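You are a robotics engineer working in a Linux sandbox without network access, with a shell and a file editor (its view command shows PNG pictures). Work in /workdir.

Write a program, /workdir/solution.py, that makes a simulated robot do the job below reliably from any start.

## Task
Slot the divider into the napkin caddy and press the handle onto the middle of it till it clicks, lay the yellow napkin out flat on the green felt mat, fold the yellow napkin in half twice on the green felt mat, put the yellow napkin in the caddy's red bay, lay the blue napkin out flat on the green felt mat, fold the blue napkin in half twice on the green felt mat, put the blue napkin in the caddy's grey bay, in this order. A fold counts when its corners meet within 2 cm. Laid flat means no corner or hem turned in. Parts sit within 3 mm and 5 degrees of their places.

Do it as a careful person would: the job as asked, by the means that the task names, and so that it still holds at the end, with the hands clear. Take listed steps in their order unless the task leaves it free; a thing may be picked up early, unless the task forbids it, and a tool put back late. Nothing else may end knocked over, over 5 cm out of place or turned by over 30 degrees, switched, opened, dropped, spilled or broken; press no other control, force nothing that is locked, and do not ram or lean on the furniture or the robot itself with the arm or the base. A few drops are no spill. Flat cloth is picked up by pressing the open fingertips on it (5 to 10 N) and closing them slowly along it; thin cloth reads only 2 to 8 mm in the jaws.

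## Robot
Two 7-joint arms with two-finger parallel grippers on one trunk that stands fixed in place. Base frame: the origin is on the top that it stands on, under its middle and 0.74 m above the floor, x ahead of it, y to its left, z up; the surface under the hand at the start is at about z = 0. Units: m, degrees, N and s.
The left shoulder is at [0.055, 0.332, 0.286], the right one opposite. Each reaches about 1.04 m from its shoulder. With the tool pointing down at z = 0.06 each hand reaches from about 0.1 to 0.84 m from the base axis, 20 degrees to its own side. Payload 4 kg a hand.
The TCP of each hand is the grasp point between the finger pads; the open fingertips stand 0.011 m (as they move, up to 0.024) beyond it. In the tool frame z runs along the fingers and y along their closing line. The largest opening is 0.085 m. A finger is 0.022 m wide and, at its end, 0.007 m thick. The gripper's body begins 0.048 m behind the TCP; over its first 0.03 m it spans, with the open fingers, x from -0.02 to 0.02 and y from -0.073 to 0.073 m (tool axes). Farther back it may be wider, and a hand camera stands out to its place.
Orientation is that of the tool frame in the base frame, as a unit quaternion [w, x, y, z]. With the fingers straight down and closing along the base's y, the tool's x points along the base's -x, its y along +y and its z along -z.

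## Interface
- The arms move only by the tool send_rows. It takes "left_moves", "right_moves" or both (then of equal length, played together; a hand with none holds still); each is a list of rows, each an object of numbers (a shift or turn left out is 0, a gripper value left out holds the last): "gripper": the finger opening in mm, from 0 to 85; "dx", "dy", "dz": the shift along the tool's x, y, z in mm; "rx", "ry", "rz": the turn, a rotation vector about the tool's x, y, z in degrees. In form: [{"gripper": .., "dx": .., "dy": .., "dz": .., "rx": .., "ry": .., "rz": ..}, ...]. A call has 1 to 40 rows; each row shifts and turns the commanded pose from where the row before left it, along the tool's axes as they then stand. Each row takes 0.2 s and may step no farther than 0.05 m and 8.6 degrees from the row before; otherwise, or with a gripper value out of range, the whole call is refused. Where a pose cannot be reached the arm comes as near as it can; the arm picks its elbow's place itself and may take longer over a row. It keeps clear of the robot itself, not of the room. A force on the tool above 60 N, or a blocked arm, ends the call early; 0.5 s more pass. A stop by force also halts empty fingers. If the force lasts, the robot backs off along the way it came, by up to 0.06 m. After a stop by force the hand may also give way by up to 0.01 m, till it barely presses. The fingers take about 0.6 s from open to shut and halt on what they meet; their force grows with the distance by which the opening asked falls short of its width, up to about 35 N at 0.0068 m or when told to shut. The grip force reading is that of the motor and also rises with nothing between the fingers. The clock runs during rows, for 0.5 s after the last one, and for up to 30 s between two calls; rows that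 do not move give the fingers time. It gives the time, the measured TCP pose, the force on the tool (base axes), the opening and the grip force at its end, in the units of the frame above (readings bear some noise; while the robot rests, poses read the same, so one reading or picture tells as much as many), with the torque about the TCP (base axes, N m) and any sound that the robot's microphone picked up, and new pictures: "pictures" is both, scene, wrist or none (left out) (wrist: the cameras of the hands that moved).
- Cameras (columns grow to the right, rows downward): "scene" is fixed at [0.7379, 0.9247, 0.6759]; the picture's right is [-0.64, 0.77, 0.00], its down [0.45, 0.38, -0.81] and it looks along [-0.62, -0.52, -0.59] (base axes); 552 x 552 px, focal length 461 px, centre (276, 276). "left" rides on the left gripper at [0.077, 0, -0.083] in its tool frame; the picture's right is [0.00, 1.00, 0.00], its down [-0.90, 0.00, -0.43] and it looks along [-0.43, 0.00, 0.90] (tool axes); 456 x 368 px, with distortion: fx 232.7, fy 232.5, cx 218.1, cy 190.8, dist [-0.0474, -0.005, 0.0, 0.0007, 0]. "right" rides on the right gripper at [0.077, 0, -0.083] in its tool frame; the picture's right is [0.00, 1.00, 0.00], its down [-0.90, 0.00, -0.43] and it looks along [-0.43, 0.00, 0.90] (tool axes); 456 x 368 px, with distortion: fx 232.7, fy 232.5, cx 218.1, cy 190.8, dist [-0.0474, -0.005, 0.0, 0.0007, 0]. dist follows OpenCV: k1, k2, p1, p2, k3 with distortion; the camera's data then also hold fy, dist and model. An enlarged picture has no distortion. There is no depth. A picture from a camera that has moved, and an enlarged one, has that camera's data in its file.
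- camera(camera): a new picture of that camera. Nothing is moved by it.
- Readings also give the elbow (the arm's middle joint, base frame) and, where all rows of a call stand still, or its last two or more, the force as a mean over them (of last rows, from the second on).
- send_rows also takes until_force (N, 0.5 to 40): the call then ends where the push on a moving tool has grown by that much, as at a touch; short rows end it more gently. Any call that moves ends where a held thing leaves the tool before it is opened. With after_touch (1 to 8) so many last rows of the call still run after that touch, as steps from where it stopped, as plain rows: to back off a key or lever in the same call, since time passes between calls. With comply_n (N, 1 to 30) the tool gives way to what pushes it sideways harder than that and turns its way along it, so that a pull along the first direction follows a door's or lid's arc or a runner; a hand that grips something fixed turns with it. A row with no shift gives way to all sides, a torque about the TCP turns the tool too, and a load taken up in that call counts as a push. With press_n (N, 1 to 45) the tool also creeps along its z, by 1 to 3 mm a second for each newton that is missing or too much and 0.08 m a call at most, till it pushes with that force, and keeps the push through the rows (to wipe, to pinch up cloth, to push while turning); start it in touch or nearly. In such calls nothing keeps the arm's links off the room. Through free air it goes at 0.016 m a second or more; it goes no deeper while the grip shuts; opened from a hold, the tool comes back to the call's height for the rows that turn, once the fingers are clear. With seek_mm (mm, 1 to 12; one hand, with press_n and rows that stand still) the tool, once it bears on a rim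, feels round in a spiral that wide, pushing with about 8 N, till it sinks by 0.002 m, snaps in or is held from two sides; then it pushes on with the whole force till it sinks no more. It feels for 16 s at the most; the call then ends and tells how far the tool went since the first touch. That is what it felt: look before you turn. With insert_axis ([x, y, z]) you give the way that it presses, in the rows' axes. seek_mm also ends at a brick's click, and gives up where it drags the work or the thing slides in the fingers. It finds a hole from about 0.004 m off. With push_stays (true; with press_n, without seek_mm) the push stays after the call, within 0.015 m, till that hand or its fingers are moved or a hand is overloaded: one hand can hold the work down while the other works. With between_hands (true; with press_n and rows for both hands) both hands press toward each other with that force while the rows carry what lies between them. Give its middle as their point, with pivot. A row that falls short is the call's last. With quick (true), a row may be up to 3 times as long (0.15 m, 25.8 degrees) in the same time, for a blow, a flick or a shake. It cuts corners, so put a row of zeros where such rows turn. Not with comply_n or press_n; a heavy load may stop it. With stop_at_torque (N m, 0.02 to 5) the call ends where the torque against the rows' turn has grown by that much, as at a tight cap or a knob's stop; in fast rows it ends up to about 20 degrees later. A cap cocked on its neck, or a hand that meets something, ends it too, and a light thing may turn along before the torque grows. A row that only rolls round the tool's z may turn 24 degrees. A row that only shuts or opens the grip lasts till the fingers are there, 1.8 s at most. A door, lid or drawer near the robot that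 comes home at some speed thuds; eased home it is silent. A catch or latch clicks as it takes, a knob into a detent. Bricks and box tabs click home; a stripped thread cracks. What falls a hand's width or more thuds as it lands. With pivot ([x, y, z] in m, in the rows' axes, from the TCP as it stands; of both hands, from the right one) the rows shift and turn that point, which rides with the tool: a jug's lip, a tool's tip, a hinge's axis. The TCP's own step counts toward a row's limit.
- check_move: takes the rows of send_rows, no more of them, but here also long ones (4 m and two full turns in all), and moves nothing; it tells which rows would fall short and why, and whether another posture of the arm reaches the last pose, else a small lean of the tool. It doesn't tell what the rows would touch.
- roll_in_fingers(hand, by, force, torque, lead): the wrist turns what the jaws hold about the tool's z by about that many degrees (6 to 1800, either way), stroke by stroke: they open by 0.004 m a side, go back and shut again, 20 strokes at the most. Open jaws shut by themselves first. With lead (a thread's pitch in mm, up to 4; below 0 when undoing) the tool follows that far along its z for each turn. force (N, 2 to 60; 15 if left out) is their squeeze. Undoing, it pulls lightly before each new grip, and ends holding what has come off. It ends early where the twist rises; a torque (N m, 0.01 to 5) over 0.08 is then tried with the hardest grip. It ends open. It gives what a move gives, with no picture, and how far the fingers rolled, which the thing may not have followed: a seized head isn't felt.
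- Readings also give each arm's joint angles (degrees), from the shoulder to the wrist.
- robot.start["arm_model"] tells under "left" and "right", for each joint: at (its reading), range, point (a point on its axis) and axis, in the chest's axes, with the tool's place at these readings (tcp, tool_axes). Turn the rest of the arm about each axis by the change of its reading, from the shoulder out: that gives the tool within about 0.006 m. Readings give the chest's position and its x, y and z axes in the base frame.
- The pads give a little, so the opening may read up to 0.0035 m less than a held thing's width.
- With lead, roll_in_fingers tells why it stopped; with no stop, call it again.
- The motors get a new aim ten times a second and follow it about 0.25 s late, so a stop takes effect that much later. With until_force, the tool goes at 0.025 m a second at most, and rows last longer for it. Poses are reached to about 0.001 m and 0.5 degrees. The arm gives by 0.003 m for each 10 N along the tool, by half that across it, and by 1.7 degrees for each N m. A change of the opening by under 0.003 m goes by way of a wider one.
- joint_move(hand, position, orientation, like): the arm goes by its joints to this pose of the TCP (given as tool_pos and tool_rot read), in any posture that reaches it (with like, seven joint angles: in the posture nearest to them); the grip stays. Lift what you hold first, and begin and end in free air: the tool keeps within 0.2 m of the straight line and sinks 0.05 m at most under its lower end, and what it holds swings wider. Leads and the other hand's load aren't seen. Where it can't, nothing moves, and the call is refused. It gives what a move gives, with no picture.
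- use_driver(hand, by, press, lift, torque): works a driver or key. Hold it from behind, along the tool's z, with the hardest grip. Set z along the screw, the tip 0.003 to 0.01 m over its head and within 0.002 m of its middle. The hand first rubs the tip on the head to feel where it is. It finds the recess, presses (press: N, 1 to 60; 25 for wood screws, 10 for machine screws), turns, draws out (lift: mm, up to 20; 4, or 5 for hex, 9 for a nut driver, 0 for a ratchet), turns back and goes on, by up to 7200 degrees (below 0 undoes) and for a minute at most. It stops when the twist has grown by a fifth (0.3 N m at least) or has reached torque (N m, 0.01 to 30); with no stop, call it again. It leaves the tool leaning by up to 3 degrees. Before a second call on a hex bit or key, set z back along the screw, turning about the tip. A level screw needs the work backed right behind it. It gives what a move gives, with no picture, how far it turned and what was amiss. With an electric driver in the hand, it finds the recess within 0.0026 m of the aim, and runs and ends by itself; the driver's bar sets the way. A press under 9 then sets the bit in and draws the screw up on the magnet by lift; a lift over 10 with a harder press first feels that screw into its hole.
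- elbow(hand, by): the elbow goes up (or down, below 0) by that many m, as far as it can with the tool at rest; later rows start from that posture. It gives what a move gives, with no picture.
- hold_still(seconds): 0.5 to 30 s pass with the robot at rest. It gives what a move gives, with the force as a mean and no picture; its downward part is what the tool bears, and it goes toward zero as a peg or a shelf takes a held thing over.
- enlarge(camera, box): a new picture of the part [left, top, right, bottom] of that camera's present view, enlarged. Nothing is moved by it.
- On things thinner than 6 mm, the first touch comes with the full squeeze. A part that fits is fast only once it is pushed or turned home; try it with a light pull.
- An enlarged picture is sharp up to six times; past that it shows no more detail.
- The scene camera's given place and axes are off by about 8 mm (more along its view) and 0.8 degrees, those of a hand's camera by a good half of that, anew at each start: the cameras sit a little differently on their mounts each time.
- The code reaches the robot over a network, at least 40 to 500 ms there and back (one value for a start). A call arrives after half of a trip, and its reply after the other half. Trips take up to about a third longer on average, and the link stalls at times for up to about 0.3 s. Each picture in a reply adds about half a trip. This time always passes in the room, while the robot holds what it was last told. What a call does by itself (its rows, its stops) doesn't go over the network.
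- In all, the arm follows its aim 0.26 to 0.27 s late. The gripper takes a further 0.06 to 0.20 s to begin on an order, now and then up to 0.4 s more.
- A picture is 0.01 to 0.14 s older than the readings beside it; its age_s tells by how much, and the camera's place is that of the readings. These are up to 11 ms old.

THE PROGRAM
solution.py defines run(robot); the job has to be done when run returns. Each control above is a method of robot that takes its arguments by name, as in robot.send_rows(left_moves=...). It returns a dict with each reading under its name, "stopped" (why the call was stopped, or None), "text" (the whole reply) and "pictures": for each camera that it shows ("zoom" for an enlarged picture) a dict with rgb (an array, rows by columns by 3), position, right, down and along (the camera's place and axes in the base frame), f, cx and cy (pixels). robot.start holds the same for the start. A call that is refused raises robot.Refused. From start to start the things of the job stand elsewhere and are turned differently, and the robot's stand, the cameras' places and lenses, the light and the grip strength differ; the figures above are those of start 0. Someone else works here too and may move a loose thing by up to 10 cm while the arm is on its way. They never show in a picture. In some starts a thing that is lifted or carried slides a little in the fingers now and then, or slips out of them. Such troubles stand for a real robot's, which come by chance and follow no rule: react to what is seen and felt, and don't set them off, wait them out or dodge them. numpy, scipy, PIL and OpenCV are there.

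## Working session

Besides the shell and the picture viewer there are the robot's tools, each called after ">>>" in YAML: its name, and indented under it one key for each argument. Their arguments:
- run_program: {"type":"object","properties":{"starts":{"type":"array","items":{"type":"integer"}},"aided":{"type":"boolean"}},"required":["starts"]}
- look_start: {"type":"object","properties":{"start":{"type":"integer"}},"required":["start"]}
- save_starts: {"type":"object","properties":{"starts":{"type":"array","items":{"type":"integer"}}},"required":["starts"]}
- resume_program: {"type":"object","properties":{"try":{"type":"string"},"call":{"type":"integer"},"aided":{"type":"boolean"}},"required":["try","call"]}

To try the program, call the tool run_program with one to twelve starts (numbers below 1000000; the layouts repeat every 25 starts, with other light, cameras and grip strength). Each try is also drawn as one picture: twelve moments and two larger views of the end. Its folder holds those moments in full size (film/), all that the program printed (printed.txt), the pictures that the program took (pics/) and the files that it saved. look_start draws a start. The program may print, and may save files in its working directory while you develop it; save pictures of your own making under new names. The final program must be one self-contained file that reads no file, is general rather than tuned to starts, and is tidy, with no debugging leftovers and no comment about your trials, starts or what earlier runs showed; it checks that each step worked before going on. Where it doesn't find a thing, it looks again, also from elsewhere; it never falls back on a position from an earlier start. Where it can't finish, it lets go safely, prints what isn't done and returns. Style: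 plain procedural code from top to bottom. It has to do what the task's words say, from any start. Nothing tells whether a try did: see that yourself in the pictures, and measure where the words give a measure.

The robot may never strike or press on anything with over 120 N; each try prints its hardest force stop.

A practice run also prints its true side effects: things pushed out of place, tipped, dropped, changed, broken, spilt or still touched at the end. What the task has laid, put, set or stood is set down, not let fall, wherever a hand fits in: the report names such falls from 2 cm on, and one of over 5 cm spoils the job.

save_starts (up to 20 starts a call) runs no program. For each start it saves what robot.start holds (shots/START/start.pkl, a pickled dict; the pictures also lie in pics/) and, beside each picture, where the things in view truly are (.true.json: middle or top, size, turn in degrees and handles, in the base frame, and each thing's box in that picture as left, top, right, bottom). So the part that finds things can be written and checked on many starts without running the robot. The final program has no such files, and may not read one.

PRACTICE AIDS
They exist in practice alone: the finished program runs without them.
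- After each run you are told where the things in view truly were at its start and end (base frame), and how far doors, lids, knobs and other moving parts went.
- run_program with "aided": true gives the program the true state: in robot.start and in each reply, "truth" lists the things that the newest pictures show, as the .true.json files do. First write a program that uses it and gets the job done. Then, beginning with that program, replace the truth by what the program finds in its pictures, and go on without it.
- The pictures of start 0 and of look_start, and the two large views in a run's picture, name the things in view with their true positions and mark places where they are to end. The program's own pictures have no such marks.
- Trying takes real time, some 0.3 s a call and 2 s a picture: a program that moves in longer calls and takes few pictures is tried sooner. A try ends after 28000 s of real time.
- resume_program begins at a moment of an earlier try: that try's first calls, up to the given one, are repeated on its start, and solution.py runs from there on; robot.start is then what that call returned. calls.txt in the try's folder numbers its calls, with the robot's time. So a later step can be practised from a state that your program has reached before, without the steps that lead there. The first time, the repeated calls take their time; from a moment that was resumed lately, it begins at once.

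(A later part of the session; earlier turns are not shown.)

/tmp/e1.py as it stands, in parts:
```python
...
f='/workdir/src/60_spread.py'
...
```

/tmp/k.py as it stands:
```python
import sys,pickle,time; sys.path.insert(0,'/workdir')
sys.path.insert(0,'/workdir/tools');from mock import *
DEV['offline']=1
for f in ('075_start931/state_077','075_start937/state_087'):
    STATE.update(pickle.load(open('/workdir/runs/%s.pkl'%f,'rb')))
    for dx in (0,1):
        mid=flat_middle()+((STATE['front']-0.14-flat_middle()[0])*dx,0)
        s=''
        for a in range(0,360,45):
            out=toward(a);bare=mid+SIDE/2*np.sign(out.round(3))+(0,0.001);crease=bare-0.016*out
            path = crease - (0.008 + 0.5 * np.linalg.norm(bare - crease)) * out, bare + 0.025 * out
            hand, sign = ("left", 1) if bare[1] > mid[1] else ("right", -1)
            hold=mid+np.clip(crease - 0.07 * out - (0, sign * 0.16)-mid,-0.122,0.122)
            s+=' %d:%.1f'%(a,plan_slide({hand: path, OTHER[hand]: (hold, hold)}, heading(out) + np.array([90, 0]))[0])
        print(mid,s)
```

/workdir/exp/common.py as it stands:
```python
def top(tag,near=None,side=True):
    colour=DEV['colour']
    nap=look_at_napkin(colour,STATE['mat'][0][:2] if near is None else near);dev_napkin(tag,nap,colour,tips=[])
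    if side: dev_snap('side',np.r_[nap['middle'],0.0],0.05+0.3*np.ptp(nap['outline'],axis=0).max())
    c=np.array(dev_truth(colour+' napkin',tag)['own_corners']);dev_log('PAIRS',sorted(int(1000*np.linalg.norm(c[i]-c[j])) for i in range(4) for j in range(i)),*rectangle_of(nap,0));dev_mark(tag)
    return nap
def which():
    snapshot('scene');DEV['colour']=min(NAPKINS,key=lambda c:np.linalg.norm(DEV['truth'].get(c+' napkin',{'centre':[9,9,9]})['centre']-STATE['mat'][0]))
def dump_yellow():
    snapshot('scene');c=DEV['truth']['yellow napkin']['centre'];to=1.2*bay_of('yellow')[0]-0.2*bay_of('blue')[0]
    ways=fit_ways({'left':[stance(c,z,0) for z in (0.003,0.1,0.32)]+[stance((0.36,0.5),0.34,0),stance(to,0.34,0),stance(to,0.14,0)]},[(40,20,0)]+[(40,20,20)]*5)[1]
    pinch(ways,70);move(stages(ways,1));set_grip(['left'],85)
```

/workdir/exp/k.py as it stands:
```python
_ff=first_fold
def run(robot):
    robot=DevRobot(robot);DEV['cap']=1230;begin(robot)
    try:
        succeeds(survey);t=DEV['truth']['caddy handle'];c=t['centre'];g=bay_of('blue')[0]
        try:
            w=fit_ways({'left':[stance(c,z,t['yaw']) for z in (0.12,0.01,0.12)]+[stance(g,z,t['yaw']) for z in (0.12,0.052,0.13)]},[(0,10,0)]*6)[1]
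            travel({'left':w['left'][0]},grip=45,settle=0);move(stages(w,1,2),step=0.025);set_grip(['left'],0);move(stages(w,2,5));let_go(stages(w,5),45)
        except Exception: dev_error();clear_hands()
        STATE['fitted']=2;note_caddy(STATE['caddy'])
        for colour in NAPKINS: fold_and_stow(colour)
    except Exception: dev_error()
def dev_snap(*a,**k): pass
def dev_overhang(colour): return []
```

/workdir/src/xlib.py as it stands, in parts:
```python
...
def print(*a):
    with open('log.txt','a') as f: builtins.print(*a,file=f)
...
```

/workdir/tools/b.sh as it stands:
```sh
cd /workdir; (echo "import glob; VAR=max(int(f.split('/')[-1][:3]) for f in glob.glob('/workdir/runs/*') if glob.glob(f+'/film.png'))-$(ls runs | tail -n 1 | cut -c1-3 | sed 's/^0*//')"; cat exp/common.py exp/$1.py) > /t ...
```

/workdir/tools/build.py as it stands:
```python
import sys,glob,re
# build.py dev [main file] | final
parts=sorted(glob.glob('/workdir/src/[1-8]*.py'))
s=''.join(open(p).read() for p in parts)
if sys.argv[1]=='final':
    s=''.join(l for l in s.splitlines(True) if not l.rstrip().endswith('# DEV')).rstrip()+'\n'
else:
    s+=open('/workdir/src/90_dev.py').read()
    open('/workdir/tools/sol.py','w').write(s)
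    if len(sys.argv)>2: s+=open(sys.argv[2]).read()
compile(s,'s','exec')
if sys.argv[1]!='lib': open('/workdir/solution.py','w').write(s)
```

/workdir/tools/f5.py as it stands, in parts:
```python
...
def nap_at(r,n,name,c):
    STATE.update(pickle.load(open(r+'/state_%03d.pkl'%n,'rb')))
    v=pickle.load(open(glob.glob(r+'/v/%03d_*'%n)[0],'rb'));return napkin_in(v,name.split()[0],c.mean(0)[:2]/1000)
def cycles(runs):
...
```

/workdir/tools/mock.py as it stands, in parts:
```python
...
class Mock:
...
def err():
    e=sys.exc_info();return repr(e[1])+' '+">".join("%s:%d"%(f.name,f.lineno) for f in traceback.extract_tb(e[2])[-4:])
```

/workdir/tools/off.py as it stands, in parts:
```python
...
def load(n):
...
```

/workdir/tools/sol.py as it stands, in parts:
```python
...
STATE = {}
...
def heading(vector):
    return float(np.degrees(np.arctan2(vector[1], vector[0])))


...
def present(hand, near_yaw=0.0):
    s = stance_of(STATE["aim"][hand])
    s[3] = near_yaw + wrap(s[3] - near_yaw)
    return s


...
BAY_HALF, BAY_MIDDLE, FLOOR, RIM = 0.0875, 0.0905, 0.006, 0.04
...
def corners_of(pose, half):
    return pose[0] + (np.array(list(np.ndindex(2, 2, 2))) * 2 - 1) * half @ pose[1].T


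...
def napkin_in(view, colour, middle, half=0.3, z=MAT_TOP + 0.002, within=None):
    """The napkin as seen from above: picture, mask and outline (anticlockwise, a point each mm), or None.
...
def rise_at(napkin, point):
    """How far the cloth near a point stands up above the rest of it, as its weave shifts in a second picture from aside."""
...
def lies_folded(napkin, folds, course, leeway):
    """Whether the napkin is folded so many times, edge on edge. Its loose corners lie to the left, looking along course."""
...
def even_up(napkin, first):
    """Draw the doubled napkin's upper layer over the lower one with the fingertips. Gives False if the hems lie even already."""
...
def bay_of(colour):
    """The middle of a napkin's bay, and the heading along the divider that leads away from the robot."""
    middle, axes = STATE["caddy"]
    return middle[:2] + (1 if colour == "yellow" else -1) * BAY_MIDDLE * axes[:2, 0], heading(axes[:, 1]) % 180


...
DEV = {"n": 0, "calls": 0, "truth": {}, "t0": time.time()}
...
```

```bash
cd /workdir; cat >> exp/k.py <<'E'
_ss=stripe_shift
def stripe_shift(napkin,square):
    c=np.array(DEV['truth'][DEV['colour']+' napkin']['own_corners']);p=c[c[:,2].argmax(),:2]
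    rise_at(napkin,square[np.linalg.norm(square-p,axis=1).argmin()]);return _ss(napkin,square)
E
cat > /tmp/u7.py <<'E'
import sys; sys.path.insert(0,'/workdir/tools')
from f5 import *
sol.dev_log=lambda *a: print(*[('%.0f'%x if isinstance(x,float) else x) for x in a[1:]][-3:],end=' ') if a[0] in ('NOTE','slide') else None
sol.close_up=lambda *a:{'id':0}
for o in pickle.load(open('/tmp/f1.pkl','rb')):
    if o['r'].split('/')[-1][:3]<'095': continue
    STATE.update(pickle.load(open(o['r']+'/state_%03d.pkl'%o['n'],'rb')));Mock();STATE['stripes']=o['st'];f=o['f']
    first=bool(glob.glob(o['r']+'/d/%03d_fold1.png'%o['n']));print('|',o['cls']+'*'*(not first),'%d,%d %d,%d:'%(*(f[0]-f[1])[:2],*(f[3]-f[2])[:2]),end=' ')
    try: even_up(o['nap'],first)
    except Exception: print(err())
print()
sol.dev_log=lambda *a: print(a[-1],end=' ') if a[0]=='NOTE' else None
for c in cycles(['093','095','096']):
    for k in ('F2','BAY'):
        if k not in c: continue
        n,d=c[k];nap=nap_at(c['r'],n,c['name'],d);col=c['name'].split()[0];course=0;Mock();STATE.setdefault('stripes',np.zeros(2))
        if k=='BAY':
            bay,course=bay_of(col);nap=napkin_in(nap['view'] if nap else pickle.load(open(glob.glob(c['r']+'/v/%03d_*'%n)[0],'rb')),col,bay,0.2,FLOOR+0.004,corners_of((np.r_[bay, FLOOR], STATE["caddy"][1]), np.array([BAY_HALF - 0.002, BAY_HALF - 0.002, 0])))
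        if '093' in c['r']: continue
        p=present('left');print('|',k[0]+'%d'%pdist(d).max(),end=' ')
        try: print('-+'[int(lies_folded(nap,2,course,0.003*(k=='BAY')))],'%d'%heading(present('left')-p),end=' ')
        except Exception: print(err())
E
timeout 120 python3 /tmp/u7.py
```

```text
| o -1,-1 -14,15: l 4 -9 0 3 | o 4,16 0,3: l 2 -9 0 3 | o -1,14 -7,6: l 2 -9 0 3 | o -7,16 -9,0: l 5 -9 0 3 | o -8,10 -8,-2: l 4 -9 0 3 | o -11,1 -9,-11: r 0 12 4 3 | o 2,2 -3,-2: l 5 -9 1 3 | o -4,15 -7,-2: l 5 -9 1 3 | o -5,22 -9,1: l 3 -9 0 3 | o -5,13 -7,2: l 2 -9 0 3 | o -7,13 -6,0: l 4 -9 0 3 | o -4,11 -7,-1: l 5 -9 1 3 | o -7,14 -8,-2: l 5 -9 1 3 | e 17,8 10,-4: r -7 2 2 3 | o -6,8 -6,2: l 5 -9 1 3 | e 6,1 6,8: r -6 0 1 3 | o -4,13 -8,0: l 4 -9 1 3 | o 8,1 3,-6: l 5 -9 1 3 | e 7,5 9,1: r -9 0 0 3 | e 2,6 5,0: r -5 1 1 3 | o -13,14 -11,0: l 3 -9 1 3 | e 1,11 10,6: r -11 1 3 3 | e 5,13 12,13: r -8 0 3 3 | o -7,11 2,-1: l 3 -9 1 3 | e 17,-2 9,1: r -7 1 3 3 | e 6,8 10,6: r -7 1 3 3 | e 2,4 10,0: r -8 0 3 3 | e 3,10 7,3: r -6 1 3 3 | e 3,2 9,1: r -11 1 0 3 | e* 2,3 3,-3: | o -3,12 -1,3: l 4 -9 0 3 | o* -1,5 3,3: | o 2,13 -3,-2: l 5 -9 1 3 | o* 3,6 0,-2: | o* 3,5 0,-2: | o -8,18 -4,-5: l 6 -9 1 3 | o* -4,5 2,-5: | o 2,11 0,6: l 2 -9 0 3 | o* 3,3 1,6: | e 5,0 8,-2: r -5 1 0 3 | e* 2,3 3,-2: | e 5,1 1,-16: r -2 12 0 3 | e 18,-21 18,2: r -21 1 3 3 | e* 9,-4 2,-3: | e* 10,2 2,-3: | e 4,7 14,1: r -13 1 0 3 | e* 1,9 4,-1: | e* -1,9 6,-2: | e* 0,9 4,-2: 
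| F32 d44 - -82 | B26 d87 + -40 | F18 d95 + -83 | B18 d88 + -41 | F16 d94 - -85 | F17 d86 - -83 | F13 d95 + -85 | B15 d94 + -44 | F16 d90 + -130 | F26 d92 + -128 | B26 d89 - -39 | F21 d95 + -83 | B18 d92 - -42 | F35 d51 - -86 | F16 d92 + -128 | B12 d93 + -41 | F19 d88 - -128 | F9 d86 + -127 | B9 d91 + -47 | F15 d90 + -127 | B181 d74 - -34 | F37 d58 - -129 | B33 d66 - -38 | F8 d93 + -87 | B7 d90 + -41 | F14 d95 + -88 | B20 d91 + -51 | F14 d90 + -88 | B11 d89 + -42 | F8 d95 + -86 | F15 d96 + -81 | F20 d96 + -81 | F6 d92 + -86 | F10 d96 + -86 | F7 d94 + -86 
```

```bash
cd /workdir; bash tools/b.sh k
```

```text
09:52:35
```

>>> run_program:
  starts: [1415,1440,1408,1433,1404,1420,1445,1413,1417,1419,1412,1409]
  aided: true

```text
start 1415: the program ran to its end; ended at 514 s after 179 calls; force stops 0; side effects: yellow napkin is still touched; picture: runs/097_start1415/film.png
truly, at the start (base frame, m): napkin caddy middle [0.231, 0.672, 0.02], turned 90.0 degrees; caddy divider middle [0.146, 0.672, 0.044], turned 90.0 degrees; caddy handle middle [0.321, 0.672, 0.017], turned 100.0 degrees; yellow napkin middle [0.356, 0.083, 0.016], its own corners [[0.363, -0.022, 0.001], [0.411, 0.061, 0.001], [0.266, 0.169, 0.006], [0.32, 0.014, 0.001]], 32% lying open; green felt mat top [0.25, 0.375, 0.003], turned 90.0 degrees; caddy's red bay top [0.322, 0.672, 0.006], turned 90.0 degrees; blue napkin middle [0.126, 0.089, 0.017], its own corners [[0.127, 0.08, 0.002], [0.053, 0.146, 0.001], [0.076, 0.19, 0.001], [0.228, 0.107, 0.001]], 32% lying open; caddy's grey bay top [0.14, 0.672, 0.006], turned 90.0 degrees; teal sock middle [0.27, -0.11, 0.004], its own corners (two of the hem, then the upper outer ends) [[0.413, -0.142, 0.005], [0.276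, -0.044, 0.005], [0.119, -0.122, 0.006], [0.147, -0.172, 0.007]], the middle of its top edge [0.299, -0.114, 0.001], 100% lying open; teal sock middle [0.27, -0.215, 0.004], its own corners (two of the hem, then the upper outer ends) [[0.413, -0.247, 0.005], [0.276, -0.149, 0.005], [0.119, -0.227, 0.006], [0.147, -0.277, 0.007]], the middle of its top edge [0.299, -0.219, 0.001], 100% lying open
truly, at the end (base frame, m): napkin caddy middle [0.231, 0.672, 0.02], turned 90.0 degrees; caddy divider middle [0.146, 0.672, 0.044], turned 90.0 degrees; caddy handle middle [0.14, 0.672, 0.058], turned 100.0 degrees; yellow napkin middle [0.544, 0.41, 0.252], its own corners [[0.536, 0.377, 0.115], [0.492, 0.225, 0.279], [0.572, 0.431, 0.182], [0.562, 0.582, 0.238]], 19% lying open; green felt mat top [0.25, 0.375, 0.003], turned 90.0 degrees; caddy's red bay top [0.322, 0.672, 0.006], turned 90.0 degrees; blue napkin middle [0.126, 0.089, 0.017], its own corners [[0.127, 0.08, 0.002], [0.053, 0.146, 0.001], [0.076, 0.19, 0.001], [0.228, 0.107, 0.001]], 32% lying open; caddy's grey bay top [0.14, 0.672, 0.006], turned 90.0 degrees

start 1440: the program ran to its end; ended at 489 s after 180 calls; force stops 0; side effects: blue napkin is still touched; picture: runs/097_start1440/film.png
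truly, at the start (base frame, m): napkin caddy middle [0.231, 0.672, 0.02], turned 90.0 degrees; caddy divider middle [0.146, 0.672, 0.044], turned 90.0 degrees; caddy handle middle [0.321, 0.672, 0.017], turned 100.0 degrees; yellow napkin middle [0.356, 0.083, 0.016], its own corners [[0.363, -0.022, 0.001], [0.411, 0.061, 0.001], [0.266, 0.169, 0.006], [0.32, 0.014, 0.001]], 32% lying open; green felt mat top [0.25, 0.375, 0.003], turned 90.0 degrees; caddy's red bay top [0.322, 0.672, 0.006], turned 90.0 degrees; blue napkin middle [0.126, 0.089, 0.017], its own corners [[0.127, 0.08, 0.002], [0.053, 0.146, 0.001], [0.076, 0.19, 0.001], [0.228, 0.107, 0.001]], 32% lying open; caddy's grey bay top [0.14, 0.672, 0.006], turned 90.0 degrees; teal sock middle [0.27, -0.11, 0.004], its own corners (two of the hem, then the upper outer ends) [[0.413, -0.142, 0.005], [0.276, -0.044, 0.005], [0.119, -0.122, 0.006], [0.147, -0.172, 0.007]], the middle of its top edge [0.299, -0.114, 0.001], 100% lying open; teal sock middle [0.27, -0.215, 0.004], its own corners (two of the hem, then the upper outer ends) [[0.413, -0.247, 0.005], [0.276, -0.149, 0.005], [0.119, -0.227, 0.006], [0.147, -0.277, 0.007]], the middle of its top edge [0.299, -0.219, 0.001], 100% lying open
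truly, at the end (base frame, m): napkin caddy middle [0.231, 0.672, 0.02], turned 90.0 degrees; caddy divider middle [0.146, 0.672, 0.044], turned 90.0 degrees; caddy handle middle [0.227, 0.671, 0.017], turned 100.0 degrees; yellow napkin middle [0.326, 0.67, 0.009], its own corners [[0.254, 0.727, 0.011], [0.261, 0.733, 0.01], [0.255, 0.726, 0.007], [0.252, 0.723, 0.014]], 27% lying open; green felt mat top [0.25, 0.375, 0.003], turned 90.0 degrees; caddy's red bay top [0.322, 0.672, 0.006], turned 90.0 degrees; blue napkin middle [0.357, 0.353, 0.008], its own corners [[0.206, 0.23, 0.004], [0.258, 0.472, 0.004], [0.454, 0.5, 0.019], [0.451, 0.224, 0.01]], 73% lying open; teal sock middle [0.27, -0.11, 0.004], its own corners (two of the hem, then the upper outer ends) [[0.413, -0.142, 0.005], [0.276, -0.044, 0.005], [0.119, -0.122, 0.006], [0.147, -0.172, 0.007]], the middle of its top edge [0.299, -0.114, 0.001], 100% lying open

start 1408: the program ran to its end; ended at 497 s after 190 calls; force stops 0; side effects: blue napkin is still touched; picture: runs/097_start1408/film.png
truly, at the start (base frame, m): napkin caddy middle [0.253, 0.674, 0.02], turned 91.0 degrees; caddy divider middle [0.168, 0.672, 0.044], turned 91.0 degrees; caddy handle middle [0.343, 0.676, 0.017], turned 101.0 degrees; yellow napkin middle [0.348, 0.108, 0.014], its own corners [[0.34, 0.005, 0.001], [0.413, 0.085, 0.001], [0.273, 0.205, 0.011], [0.293, 0.067, 0.001]], 35% lying open; green felt mat top [0.25, 0.375, 0.003], turned 90.0 degrees; caddy's red bay top [0.344, 0.676, 0.006], turned 91.0 degrees; blue napkin middle [0.126, 0.089, 0.016], its own corners [[0.138, 0.056, 0.001], [0.039, 0.107, 0.007], [0.041, 0.185, 0.016], [0.238, 0.124, 0.001]], 38% lying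 open; caddy's grey bay top [0.162, 0.672, 0.006], turned 91.0 degrees; teal sock middle [0.27, -0.11, 0.004], its own corners (two of the hem, then the upper outer ends) [[0.413, -0.142, 0.005], [0.276, -0.044, 0.005], [0.119, -0.122, 0.006], [0.147, -0.172, 0.007]], the middle of its top edge [0.299, -0.114, 0.001], 100% lying open; teal sock middle [0.27, -0.215, 0.004], its own corners (two of the hem, then the upper outer ends) [[0.413, -0.247, 0.005], [0.276, -0.149, 0.005], [0.119, -0.227, 0.006], [0.147, -0.277, 0.007]], the middle of its top edge [0.299, -0.219, 0.001], 100% lying open
truly, at the end (base frame, m): napkin caddy middle [0.253, 0.674, 0.02], turned 91.0 degrees; caddy divider middle [0.168, 0.672, 0.044], turned 91.0 degrees; caddy handle middle [0.163, 0.674, 0.058], turned 101.0 degrees; yellow napkin middle [0.341, 0.674, 0.009], its own corners [[0.281, 0.741, 0.007], [0.274, 0.734, 0.007], [0.277, 0.734, 0.022], [0.281, 0.741, 0.01]], 26% lying open; green felt mat top [0.25, 0.375, 0.003], turned 90.0 degrees; caddy's red bay top [0.344, 0.676, 0.006], turned 91.0 degrees; blue napkin middle [0.298, 0.317, 0.009], its own corners [[0.21, 0.153, 0.008], [0.339, 0.303, 0.004], [0.316, 0.516, 0.011], [0.344, 0.272, 0.004]], 52% lying open; caddy's grey bay top [0.162, 0.672, 0.006], turned 91.0 degrees; teal sock middle [0.27, -0.11, 0.004], its own corners (two of the hem, then the upper outer ends) [[0.413, -0.142, 0.005], [0.276, -0.044, 0.005], [0.119, -0.122, 0.006], [0.147, -0.172, 0.007]], the middle of its top edge [0.299, -0.114, 0.001], 100% lying open; teal sock middle [0.27, -0.215, 0.004], its own corners (two of the hem, then the upper outer ends) [[0.413, -0.247, 0.005], [0.276, -0.149, 0.005], [0.119, -0.227, 0.006], [0.147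, -0.277, 0.007]], the middle of its top edge [0.299, -0.219, 0.001], 100% lying open

start 1433: the program ran to its end; ended at 514 s after 191 calls; force stops 0; side effects: none; picture: runs/097_start1433/film.png
truly, at the start (base frame, m): napkin caddy middle [0.253, 0.674, 0.02], turned 91.0 degrees; caddy divider middle [0.168, 0.672, 0.044], turned 91.0 degrees; caddy handle middle [0.343, 0.676, 0.017], turned 101.0 degrees; yellow napkin middle [0.348, 0.108, 0.014], its own corners [[0.34, 0.005, 0.001], [0.413, 0.085, 0.001], [0.273, 0.205, 0.011], [0.293, 0.067, 0.001]], 35% lying open; green felt mat top [0.25, 0.375, 0.003], turned 90.0 degrees; caddy's red bay top [0.344, 0.676, 0.006], turned 91.0 degrees; blue napkin middle [0.126, 0.089, 0.016], its own corners [[0.138, 0.056, 0.001], [0.039, 0.107, 0.007], [0.041, 0.185, 0.016], [0.238, 0.124, 0.001]], 38% lying open; caddy's grey bay top [0.162, 0.672, 0.006], turned 91.0 degrees; teal sock middle [0.27, -0.11, 0.004], its own corners (two of the hem, then the upper outer ends) [[0.413, -0.142, 0.005], [0.276, -0.044, 0.005], [0.119, -0.122, 0.006], [0.147, -0.172, 0.007]], the middle of its top edge [0.299, -0.114, 0.001], 100% lying open; teal sock middle [0.27, -0.215, 0.004], its own corners (two of the hem, then the upper outer ends) [[0.413, -0.247, 0.005], [0.276, -0.149, 0.005], [0.119, -0.227, 0.006], [0.147, -0.277, 0.007]], the middle of its top edge [0.299, -0.219, 0.001], 100% lying open
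truly, at the end (base frame, m): napkin caddy middle [0.253, 0.674, 0.02], turned 91.0 degrees; caddy divider middle [0.168, 0.672, 0.044], turned 91.0 degrees; caddy handle middle [0.162, 0.672, 0.058], turned 101.0 degrees; yellow napkin middle [0.343, 0.672, 0.009], its own corners [[0.285, 0.741, 0.007], [0.279, 0.733, 0.007], [0.287, 0.735, 0.02], [0.287, 0.735, 0.017]], 26% lying open; green felt mat top [0.25, 0.375, 0.003], turned 90.0 degrees; caddy's red bay top [0.344, 0.676, 0.006], turned 91.0 degrees; blue napkin middle [0.265, 0.364, 0.004], its own corners [[0.4, 0.231, 0.007], [0.135, 0.234, 0.004], [0.125, 0.504, 0.009], [0.4, 0.498, 0.005]], 98% lying open; caddy's grey bay top [0.162, 0.672, 0.006], turned 91.0 degrees; teal sock middle [0.27, -0.11, 0.004], its own corners (two of the hem, then the upper outer ends) [[0.413, -0.142, 0.005], [0.276, -0.044, 0.005], [0.119, -0.122, 0.006], [0.147, -0.172, 0.007]], the middle of its top edge [0.299, -0.114, 0.001], 100% lying open

start 1404: the program ran to its end; ended at 440 s after 146 calls; force stops 0; side effects: yellow napkin is still touched; picture: runs/097_start1404/film.png
truly, at the start (base frame, m): napkin caddy middle [0.16, 0.679, 0.02], turned 91.0 degrees; caddy divider middle [0.075, 0.677, 0.044], turned 91.0 degrees; caddy handle middle [0.25, 0.68, 0.017], turned 101.0 degrees; yellow napkin middle [0.388, 0.102, 0.017], its own corners [[0.371, 0.003, 0.002], [0.428, 0.071, 0.001], [0.337, 0.21, 0.007], [0.329, 0.079, 0.001]], 30% lying open; green felt mat top [0.25, 0.375, 0.003], turned 90.0 degrees; caddy's red bay top [0.251, 0.68, 0.006], turned 91.0 degrees; blue napkin middle [0.15, 0.084, 0.017], its own corners [[0.162, 0.036, 0.001], [0.067, 0.104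, 0.007], [0.095, 0.207, 0.005], [0.259, 0.091, 0.001]], 38% lying open; caddy's grey bay top [0.069, 0.677, 0.006], turned 91.0 degrees; teal sock middle [0.27, -0.11, 0.004], its own corners (two of the hem, then the upper outer ends) [[0.413, -0.142, 0.005], [0.276, -0.044, 0.005], [0.119, -0.122, 0.006], [0.147, -0.172, 0.007]], the middle of its top edge [0.299, -0.114, 0.001], 100% lying open
truly, at the end (base frame, m): napkin caddy middle [0.16, 0.679, 0.02], turned 91.0 degrees; caddy divider middle [0.075, 0.677, 0.044], turned 91.0 degrees; caddy handle middle [0.071, 0.674, 0.058], turned 101.0 degrees; yellow napkin middle [0.171, 0.382, 0.182], its own corners [[0.172, 0.515, 0.281], [0.178, 0.243, 0.305], [0.166, 0.263, 0.053], [0.164, 0.51, 0.053]], 8% lying open; green felt mat top [0.25, 0.375, 0.003], turned 90.0 degrees; caddy's red bay top [0.251, 0.68, 0.006], turned 91.0 degrees; blue napkin middle [0.15, 0.084, 0.017], its own corners [[0.162, 0.036, 0.001], [0.067, 0.104, 0.007], [0.095, 0.207, 0.005], [0.259, 0.091, 0.001]], 38% lying open

start 1420: the program ran to its end; ended at 508 s after 162 calls; force stops 0; side effects: none; picture: runs/097_start1420/film.png
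truly, at the start (base frame, m): napkin caddy middle [0.25, 0.679, 0.02], turned 93.0 degrees; caddy divider middle [0.165, 0.675, 0.044], turned 93.0 degrees; caddy handle middle [0.34, 0.683, 0.017], turned 103.0 degrees; yellow napkin middle [0.385, 0.081, 0.018], its own corners [[0.376, -0.02, 0.001], [0.412, 0.059, 0.002], [0.328, 0.189, 0.006], [0.335, 0.058, 0.001]], 28% lying open; green felt mat top [0.25, 0.375, 0.003], turned 90.0 degrees; caddy's red bay top [0.341, 0.683, 0.006], turned 93.0 degrees; blue napkin middle [0.122, 0.086, 0.015], its own corners [[0.109, 0.03, 0.001], [0.031, 0.125, 0.001], [0.068, 0.18, 0.003], [0.192, 0.112, 0.001]], 38% lying open; caddy's grey bay top [0.16, 0.675, 0.006], turned 93.0 degrees; teal sock middle [0.27, -0.11, 0.004], its own corners (two of the hem, then the upper outer ends) [[0.413, -0.142, 0.005], [0.276, -0.044, 0.005], [0.119, -0.122, 0.006], [0.147, -0.172, 0.007]], the middle of its top edge [0.299, -0.114, 0.001], 100% lying open; teal sock middle [0.27, -0.215, 0.004], its own corners (two of the hem, then the upper outer ends) [[0.413, -0.247, 0.005], [0.276, -0.149, 0.005], [0.119, -0.227, 0.006], [0.147, -0.277, 0.007]], the middle of its top edge [0.299, -0.219, 0.001], 100% lying open
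truly, at the end (base frame, m): napkin caddy middle [0.25, 0.679, 0.02], turned 93.0 degrees; caddy divider middle [0.165, 0.675, 0.044], turned 93.0 degrees; caddy handle middle [0.16, 0.674, 0.058], turned 103.0 degrees; yellow napkin middle [0.433, 0.278, 0.005], its own corners [[0.497, 0.339, -0.01], [0.5, 0.326, -0.006], [0.497, 0.345, 0.0], [0.496, 0.342, -0.008]], 25% lying open; green felt mat top [0.25, 0.375, 0.003], turned 90.0 degrees; caddy's red bay top [0.341, 0.683, 0.006], turned 93.0 degrees; blue napkin middle [0.122, 0.086, 0.015], its own corners [[0.109, 0.03, 0.001], [0.031, 0.125, 0.001], [0.068, 0.18, 0.003], [0.191, 0.112, 0.001]], 38% lying open; caddy's grey bay top [0.16, 0.675, 0.006], turned 93.0 degrees; teal sock middle [0.27, -0.11, 0.004], its own corners (two of the hem, then the upper outer ends) [[0.413, -0.142, 0.005], [0.276, -0.044, 0.005], [0.119, -0.122, 0.006], [0.147, -0.172, 0.007]], the middle of its top edge [0.299, -0.114, 0.001], 100% lying open; teal sock middle [0.27, -0.215, 0.004], its own corners (two of the hem, then the upper outer ends) [[0.413, -0.247, 0.005], [0.276, -0.149, 0.005], [0.119, -0.227, 0.006], [0.147, -0.277, 0.007]], the middle of its top edge [0.299, -0.219, 0.001], 100% lying open

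start 1445: the program ran to its end; ended at 503 s after 182 calls; force stops 0; side effects: blue napkin is still touched; picture: runs/097_start1445/film.png
truly, at the start (base frame, m): napkin caddy middle [0.25, 0.679, 0.02], turned 93.0 degrees; caddy divider middle [0.165, 0.675, 0.044], turned 93.0 degrees; caddy handle middle [0.34, 0.683, 0.017], turned 103.0 degrees; yellow napkin middle [0.385, 0.081, 0.018], its own corners [[0.376, -0.02, 0.001], [0.412, 0.059, 0.002], [0.328, 0.189, 0.006], [0.335, 0.058, 0.001]], 28% lying open; green felt mat top [0.25, 0.375, 0.003], turned 90.0 degrees; caddy's red bay top [0.341, 0.683, 0.006], turned 93.0 degrees; blue napkin middle [0.122, 0.086, 0.015], its own corners [[0.109, 0.03, 0.001], [0.031, 0.125, 0.001], [0.068, 0.18, 0.003], [0.192, 0.112, 0.001]], 38% lying open; caddy's grey bay top [0.16, 0.675, 0.006], turned 93.0 degrees; teal sock middle [0.27, -0.11, 0.004], its own corners (two of the hem, then the upper outer ends) [[0.413, -0.142, 0.005], [0.276, -0.044, 0.005], [0.119, -0.122, 0.006], [0.147, -0.172, 0.007]], the middle of its top edge [0.299, -0.114, 0.001], 100% lying open
truly, at the end (base frame, m): napkin caddy middle [0.25, 0.679, 0.02], turned 93.0 degrees; caddy divider middle [0.165, 0.675, 0.044], turned 93.0 degrees; caddy handle middle [0.159, 0.675, 0.058], turned 103.0 degrees; yellow napkin middle [0.342, 0.665, 0.01], its own corners [[0.278, 0.728, 0.007], [0.285, 0.728, 0.008], [0.282, 0.732, 0.012], [0.276, 0.715, 0.009]], 26% lying open; green felt mat top [0.25, 0.375, 0.003], turned 90.0 degrees; caddy's red bay top [0.341, 0.683, 0.006], turned 93.0 degrees; blue napkin middle [0.321, 0.077, 0.231], its own corners [[0.319, 0.113, 0.144], [0.325, 0.108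, 0.35], [0.287, 0.131, 0.203], [0.342, 0.044, 0.066]], 19% lying open; caddy's grey bay top [0.16, 0.675, 0.006], turned 93.0 degrees; teal sock middle [0.27, -0.11, 0.004], its own corners (two of the hem, then the upper outer ends) [[0.413, -0.142, 0.005], [0.276, -0.044, 0.005], [0.119, -0.122, 0.006], [0.147, -0.172, 0.007]], the middle of its top edge [0.299, -0.114, 0.001], 100% lying open; teal sock middle [0.27, -0.215, 0.004], its own corners (two of the hem, then the upper outer ends) [[0.413, -0.247, 0.005], [0.276, -0.149, 0.005], [0.119, -0.227, 0.006], [0.147, -0.277, 0.007]], the middle of its top edge [0.299, -0.219, 0.001], 100% lying open

start 1413: the program ran to its end; ended at 491 s after 186 calls; force stops 0; side effects: yellow napkin is still touched; picture: runs/097_start1413/film.png
truly, at the start (base frame, m): napkin caddy middle [0.215, 0.676, 0.02], turned 89.0 degrees; caddy divider middle [0.13, 0.677, 0.044], turned 89.0 degrees; caddy handle middle [0.305, 0.675, 0.017], turned 99.0 degrees; yellow napkin middle [0.362, 0.095, 0.017], its own corners [[0.347, 0.001, 0.003], [0.403, 0.069, 0.001], [0.3, 0.187, 0.005], [0.307, 0.047, 0.001]], 28% lying open; green felt mat top [0.25, 0.375, 0.003], turned 90.0 degrees; caddy's red bay top [0.305, 0.675, 0.006], turned 89.0 degrees; blue napkin middle [0.129, 0.114, 0.015], its own corners [[0.131, 0.057, 0.001], [0.037, 0.125, 0.001], [0.091, 0.262, 0.004], [0.218, 0.125, 0.001]], 41% lying open; caddy's grey bay top [0.124, 0.677, 0.006], turned 89.0 degrees; teal sock middle [0.27, -0.11, 0.004], its own corners (two of the hem, then the upper outer ends) [[0.413, -0.142, 0.005], [0.276, -0.044, 0.005], [0.119, -0.122, 0.006], [0.147, -0.172, 0.007]], the middle of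 its top edge [0.299, -0.114, 0.001], 100% lying open; teal sock middle [0.27, -0.215, 0.004], its own corners (two of the hem, then the upper outer ends) [[0.413, -0.247, 0.005], [0.276, -0.149, 0.005], [0.119, -0.227, 0.006], [0.147, -0.277, 0.007]], the middle of its top edge [0.299, -0.219, 0.001], 100% lying open
truly, at the end (base frame, m): napkin caddy middle [0.215, 0.676, 0.02], turned 89.0 degrees; caddy divider middle [0.13, 0.677, 0.044], turned 89.0 degrees; caddy handle middle [0.124, 0.68, 0.058], turned 99.0 degrees; yellow napkin middle [0.337, 0.351, 0.009], its own corners [[0.356, 0.183, 0.001], [0.274, 0.278, 0.016], [0.301, 0.543, 0.018], [0.338, 0.288, 0.008]], 43% lying open; green felt mat top [0.25, 0.375, 0.003], turned 90.0 degrees; caddy's red bay top [0.305, 0.675, 0.006], turned 89.0 degrees; blue napkin middle [0.129, 0.114, 0.015], its own corners [[0.131, 0.057, 0.001], [0.037, 0.125, 0.001], [0.087, 0.26, 0.004], [0.218, 0.125, 0.001]], 41% lying open; teal sock middle [0.27, -0.11, 0.004], its own corners (two of the hem, then the upper outer ends) [[0.413, -0.142, 0.005], [0.276, -0.044, 0.005], [0.119, -0.122, 0.006], [0.147, -0.172, 0.007]], the middle of its top edge [0.299, -0.114, 0.001], 100% lying open

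start 1417: the program ran to its end; ended at 436 s after 175 calls; force stops 0; side effects: yellow napkin is still touched; picture: runs/097_start1417/film.png
truly, at the start (base frame, m): napkin caddy middle [0.259, 0.669, 0.02], turned 92.0 degrees; caddy divider middle [0.174, 0.666, 0.044], turned 92.0 degrees; caddy handle middle [0.349, 0.672, 0.017], turned 102.0 degrees; yellow napkin middle [0.403, 0.111, 0.018], its own corners [[0.413, 0.015, 0.001], [0.472, 0.099, 0.001], [0.304, 0.193, 0.005], [0.344, 0.067, 0.004]], 27% lying open; green felt mat top [0.25, 0.375, 0.003], turned 90.0 degrees; caddy's red bay top [0.35, 0.672, 0.006], turned 92.0 degrees; blue napkin middle [0.121, 0.068, 0.016], its own corners [[0.118, 0.039, 0.001], [0.037, 0.103, 0.014], [0.082, 0.188, 0.001], [0.235, 0.071, 0.001]], 37% lying open; caddy's grey bay top [0.169, 0.666, 0.006], turned 92.0 degrees; teal sock middle [0.27, -0.11, 0.004], its own corners (two of the hem, then the upper outer ends) [[0.413, -0.142, 0.005], [0.276, -0.044, 0.005], [0.119, -0.122, 0.006], [0.147, -0.172, 0.007]], the middle of its top edge [0.299, -0.114, 0.001], 100% lying open; teal sock middle [0.27, -0.215, 0.004], its own corners (two of the hem, then the upper outer ends) [[0.413, -0.247, 0.005], [0.276, -0.149, 0.005], [0.119, -0.227, 0.006], [0.147, -0.277, 0.007]], the middle of its top edge [0.299, -0.219, 0.001], 100% lying open
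truly, at the end (base frame, m): napkin caddy middle [0.259, 0.669, 0.02], turned 92.0 degrees; caddy divider middle [0.174, 0.666, 0.044], turned 92.0 degrees; caddy handle middle [0.169, 0.666, 0.058], turned 102.0 degrees; yellow napkin middle [0.33, 0.385, 0.013], its own corners [[0.294, 0.401, 0.016], [0.353, 0.275, 0.033], [0.228, 0.268, 0.006], [0.308, 0.412, 0.013]], 33% lying open; green felt mat top [0.25, 0.375, 0.003], turned 90.0 degrees; caddy's red bay top [0.35, 0.672, 0.006], turned 92.0 degrees; blue napkin middle [0.121, 0.068, 0.016], its own corners [[0.118, 0.039, 0.001], [0.037, 0.103, 0.014], [0.082, 0.188, 0.001], [0.235, 0.071, 0.001]], 37% lying open; caddy's grey bay top [0.169, 0.666, 0.006], turned 92.0 degrees; teal sock middle [0.27, -0.11, 0.004], its own corners (two of the hem, then the upper outer ends) [[0.413, -0.142, 0.005], [0.276, -0.044, 0.005], [0.119, -0.122, 0.006], [0.147, -0.172, 0.007]], the middle of its top edge [0.299, -0.114, 0.001], 100% lying open; teal sock middle [0.27, -0.215, 0.004], its own corners (two of the hem, then the upper outer ends) [[0.413, -0.247, 0.005], [0.276, -0.149, 0.005], [0.119, -0.227, 0.006], [0.147, -0.277, 0.007]], the middle of its top edge [0.299, -0.219, 0.001], 100% lying open

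start 1419: the program ran to its end; ended at 482 s after 179 calls; force stops 0; side effects: yellow napkin is still touched; picture: runs/097_start1419/film.png
truly, at the start (base frame, m): napkin caddy middle [0.18, 0.725, 0.02], turned 94.0 degrees; caddy divider middle [0.095, 0.72, 0.044], turned 94.0 degrees; caddy handle middle [0.269, 0.731, 0.017], turned 104.0 degrees; yellow napkin middle [0.334, 0.145, 0.018], its own corners [[0.347, 0.042, 0.001], [0.384, 0.124, 0.001], [0.259, 0.236, 0.004], [0.288, 0.112, 0.001]], 32% lying open; green felt mat top [0.2, 0.425, 0.003], turned 90.0 degrees; caddy's red bay top [0.27, 0.731, 0.006], turned 94.0 degrees; blue napkin middle [0.054, 0.13, 0.017], its own corners [[0.047, 0.086, 0.004], [-0.024, 0.167, 0.014], [-0.01, 0.245, 0.001], [0.138, 0.134, 0.002]], 36% lying open; caddy's grey bay top [0.089, 0.719, 0.006], turned 94.0 degrees; teal sock middle [0.22, -0.06, 0.004], its own corners (two of the hem, then the upper outer ends) [[0.363, -0.092, 0.005], [0.226, 0.006, 0.005], [0.069, -0.072, 0.006], [0.097, -0.122, 0.007]], the middle of its top edge [0.249, -0.064, 0.001], 100% lying open; teal sock middle [0.22, -0.165, 0.004], its own corners (two of the hem, then the upper outer ends) [[0.363, -0.197, 0.005], [0.226, -0.099, 0.005], [0.069, -0.177, 0.006], [0.097, -0.227, 0.007]], the middle of its top edge [0.249, -0.169, 0.001], 100% lying open
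truly, at the end (base frame, m): napkin caddy middle [0.18, 0.725, 0.02], turned 94.0 degrees; caddy divider middle [0.095, 0.72, 0.044], turned 94.0 degrees; caddy handle middle [0.09, 0.717, 0.058], turned 104.0 degrees; yellow napkin middle [0.489, 0.384, 0.221], its own corners [[0.493, 0.368, 0.134], [0.477, 0.238, 0.22], [0.487, 0.41, 0.079], [0.449, 0.535, 0.283]], 19% lying open; green felt mat top [0.2, 0.425, 0.003], turned 90.0 degrees; caddy's red bay top [0.27, 0.731, 0.006], turned 94.0 degrees; blue napkin middle [0.054, 0.13, 0.017], its own corners [[0.047, 0.086, 0.004], [-0.024, 0.167, 0.014], [-0.01, 0.245, 0.001], [0.138, 0.134, 0.002]], 36% lying open

start 1412: the program ran to its end; ended at 525 s after 188 calls; force stops 0; side effects: yellow napkin is still touched; picture: runs/097_start1412/film.png
truly, at the start (base frame, m): napkin caddy middle [0.124, 0.73, 0.02], turned -82.0 degrees; caddy divider middle [0.208, 0.742, 0.044], turned -82.0 degrees; caddy handle middle [0.034, 0.718, 0.017], turned -72.0 degrees; yellow napkin middle [0.323, 0.159, 0.018], its own corners [[0.341, 0.05, 0.006], [0.364, 0.141, 0.001], [0.237, 0.251, 0.004], [0.269, 0.116, 0.001]], 27% lying open; green felt mat top [0.2, 0.425, 0.003], turned 90.0 degrees; caddy's red bay top [0.034, 0.718, 0.006], turned -82.0 degrees; blue napkin middle [0.039, 0.126, 0.015], its own corners [[0.047, 0.109, 0.004], [-0.054, 0.132, 0.023], [-0.053, 0.214, 0.001], [0.138, 0.17, 0.001]], 37% lying open; caddy's grey bay top [0.213, 0.743, 0.006], turned -82.0 degrees; teal sock middle [0.22, -0.06, 0.004], its own corners (two of the hem, then the upper outer ends) [[0.363, -0.092, 0.005], [0.226, 0.006, 0.005], [0.069, -0.072, 0.006], [0.097, -0.122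, 0.007]], the middle of its top edge [0.249, -0.064, 0.001], 100% lying open; teal sock middle [0.22, -0.165, 0.004], its own corners (two of the hem, then the upper outer ends) [[0.363, -0.197, 0.005], [0.226, -0.099, 0.005], [0.069, -0.177, 0.006], [0.097, -0.227, 0.007]], the middle of its top edge [0.249, -0.169, 0.001], 100% lying open
truly, at the end (base frame, m): napkin caddy middle [0.124, 0.73, 0.02], turned -82.0 degrees; caddy divider middle [0.208, 0.742, 0.044], turned -82.0 degrees; caddy handle middle [0.213, 0.743, 0.058], turned -72.0 degrees; yellow napkin middle [0.032, 0.708, 0.014], its own corners [[-0.031, 0.755, 0.042], [-0.021, 0.751, 0.049], [-0.036, 0.748, 0.043], [-0.027, 0.76, 0.031]], 24% lying open; green felt mat top [0.2, 0.425, 0.003], turned 90.0 degrees; caddy's red bay top [0.034, 0.718, 0.006], turned -82.0 degrees; blue napkin middle [0.039, 0.126, 0.015], its own corners [[0.047, 0.109, 0.004], [-0.054, 0.132, 0.023], [-0.053, 0.214, 0.001], [0.138, 0.17, 0.001]], 37% lying open; caddy's grey bay top [0.213, 0.743, 0.006], turned -82.0 degrees; teal sock middle [0.22, -0.06, 0.004], its own corners (two of the hem, then the upper outer ends) [[0.363, -0.092, 0.005], [0.226, 0.006, 0.005], [0.069, -0.072, 0.006], [0.097, -0.122, 0.007]], the middle of its top edge [0.249, -0.064, 0.001], 100% lying open; teal sock middle [0.22, -0.165, 0.004], its own corners (two of the hem, then the upper outer ends) [[0.363, -0.197, 0.005], [0.226, -0.099, 0.005], [0.069, -0.177, 0.006], [0.097, -0.227, 0.007]], the middle of its top edge [0.249, -0.169, 0.001], 100% lying open

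start 1409: the program ran to its end; ended at 496 s after 191 calls; force stops 0; side effects: blue napkin is still touched; picture: runs/097_start1409/film.png
truly, at the start (base frame, m): napkin caddy middle [0.144, 0.731, 0.02], turned 91.0 degrees; caddy divider middle [0.059, 0.729, 0.044], turned 91.0 degrees; caddy handle middle [0.234, 0.733, 0.017], turned 101.0 degrees; yellow napkin middle [0.332, 0.2, 0.017], its own corners [[0.347, 0.098, 0.001], [0.402, 0.176, 0.001], [0.246, 0.298, 0.006], [0.27, 0.15, 0.001]], 28% lying open; green felt mat top [0.2, 0.425, 0.003], turned 90.0 degrees; caddy's red bay top [0.235, 0.733, 0.006], turned 91.0 degrees; blue napkin middle [0.082, 0.12, 0.016], its own corners [[0.096, 0.099, 0.004], [-0.004, 0.131, 0.008], [0.003, 0.216, 0.001], [0.193, 0.161, 0.001]], 37% lying open; caddy's grey bay top [0.053, 0.729, 0.006], turned 91.0 degrees; teal sock middle [0.22, -0.06, 0.004], its own corners (two of the hem, then the upper outer ends) [[0.363, -0.092, 0.005], [0.226, 0.006, 0.005], [0.069, -0.072, 0.006], [0.097, -0.122, 0.007]], the middle of its top edge [0.249, -0.064, 0.001], 100% lying open; teal sock middle [0.22, -0.165, 0.004], its own corners (two of the hem, then the upper outer ends) [[0.363, -0.197, 0.005], [0.226, -0.099, 0.005], [0.069, -0.177, 0.006], [0.097, -0.227, 0.007]], the middle of its top edge [0.249, -0.169, 0.001], 100% lying open
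truly, at the end (base frame, m): napkin caddy middle [0.144, 0.731, 0.02], turned 91.0 degrees; caddy divider middle [0.059, 0.729, 0.044], turned 91.0 degrees; caddy handle middle [0.053, 0.728, 0.058], turned 101.0 degrees; yellow napkin middle [0.232, 0.724, 0.009], its own corners [[0.169, 0.791, 0.008], [0.17, 0.789, 0.007], [0.167, 0.783, 0.008], [0.176, 0.791, 0.009]], 27% lying open; green felt mat top [0.2, 0.425, 0.003], turned 90.0 degrees; caddy's red bay top [0.235, 0.733, 0.006], turned 91.0 degrees; blue napkin middle [0.195, 0.377, 0.008], its own corners [[0.272, 0.21, 0.007], [0.246, 0.36, 0.004], [0.111, 0.565, 0.023], [0.301, 0.384, 0.011]], 36% lying open; caddy's grey bay top [0.053, 0.729, 0.006], turned 91.0 degrees; teal sock middle [0.22, -0.06, 0.004], its own corners (two of the hem, then the upper outer ends) [[0.363, -0.092, 0.005], [0.226, 0.006, 0.005], [0.069, -0.072, 0.006], [0.097, -0.122, 0.007]], the middle of its top edge [0.249, -0.064, 0.001], 100% lying open; teal sock middle [0.22, -0.165, 0.004], its own corners (two of the hem, then the upper outer ends) [[0.363, -0.197, 0.005], [0.226, -0.099, 0.005], [0.069, -0.177, 0.006], [0.097, -0.227, 0.007]], the middle of its top edge [0.249, -0.169, 0.001], 100% lying open
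```

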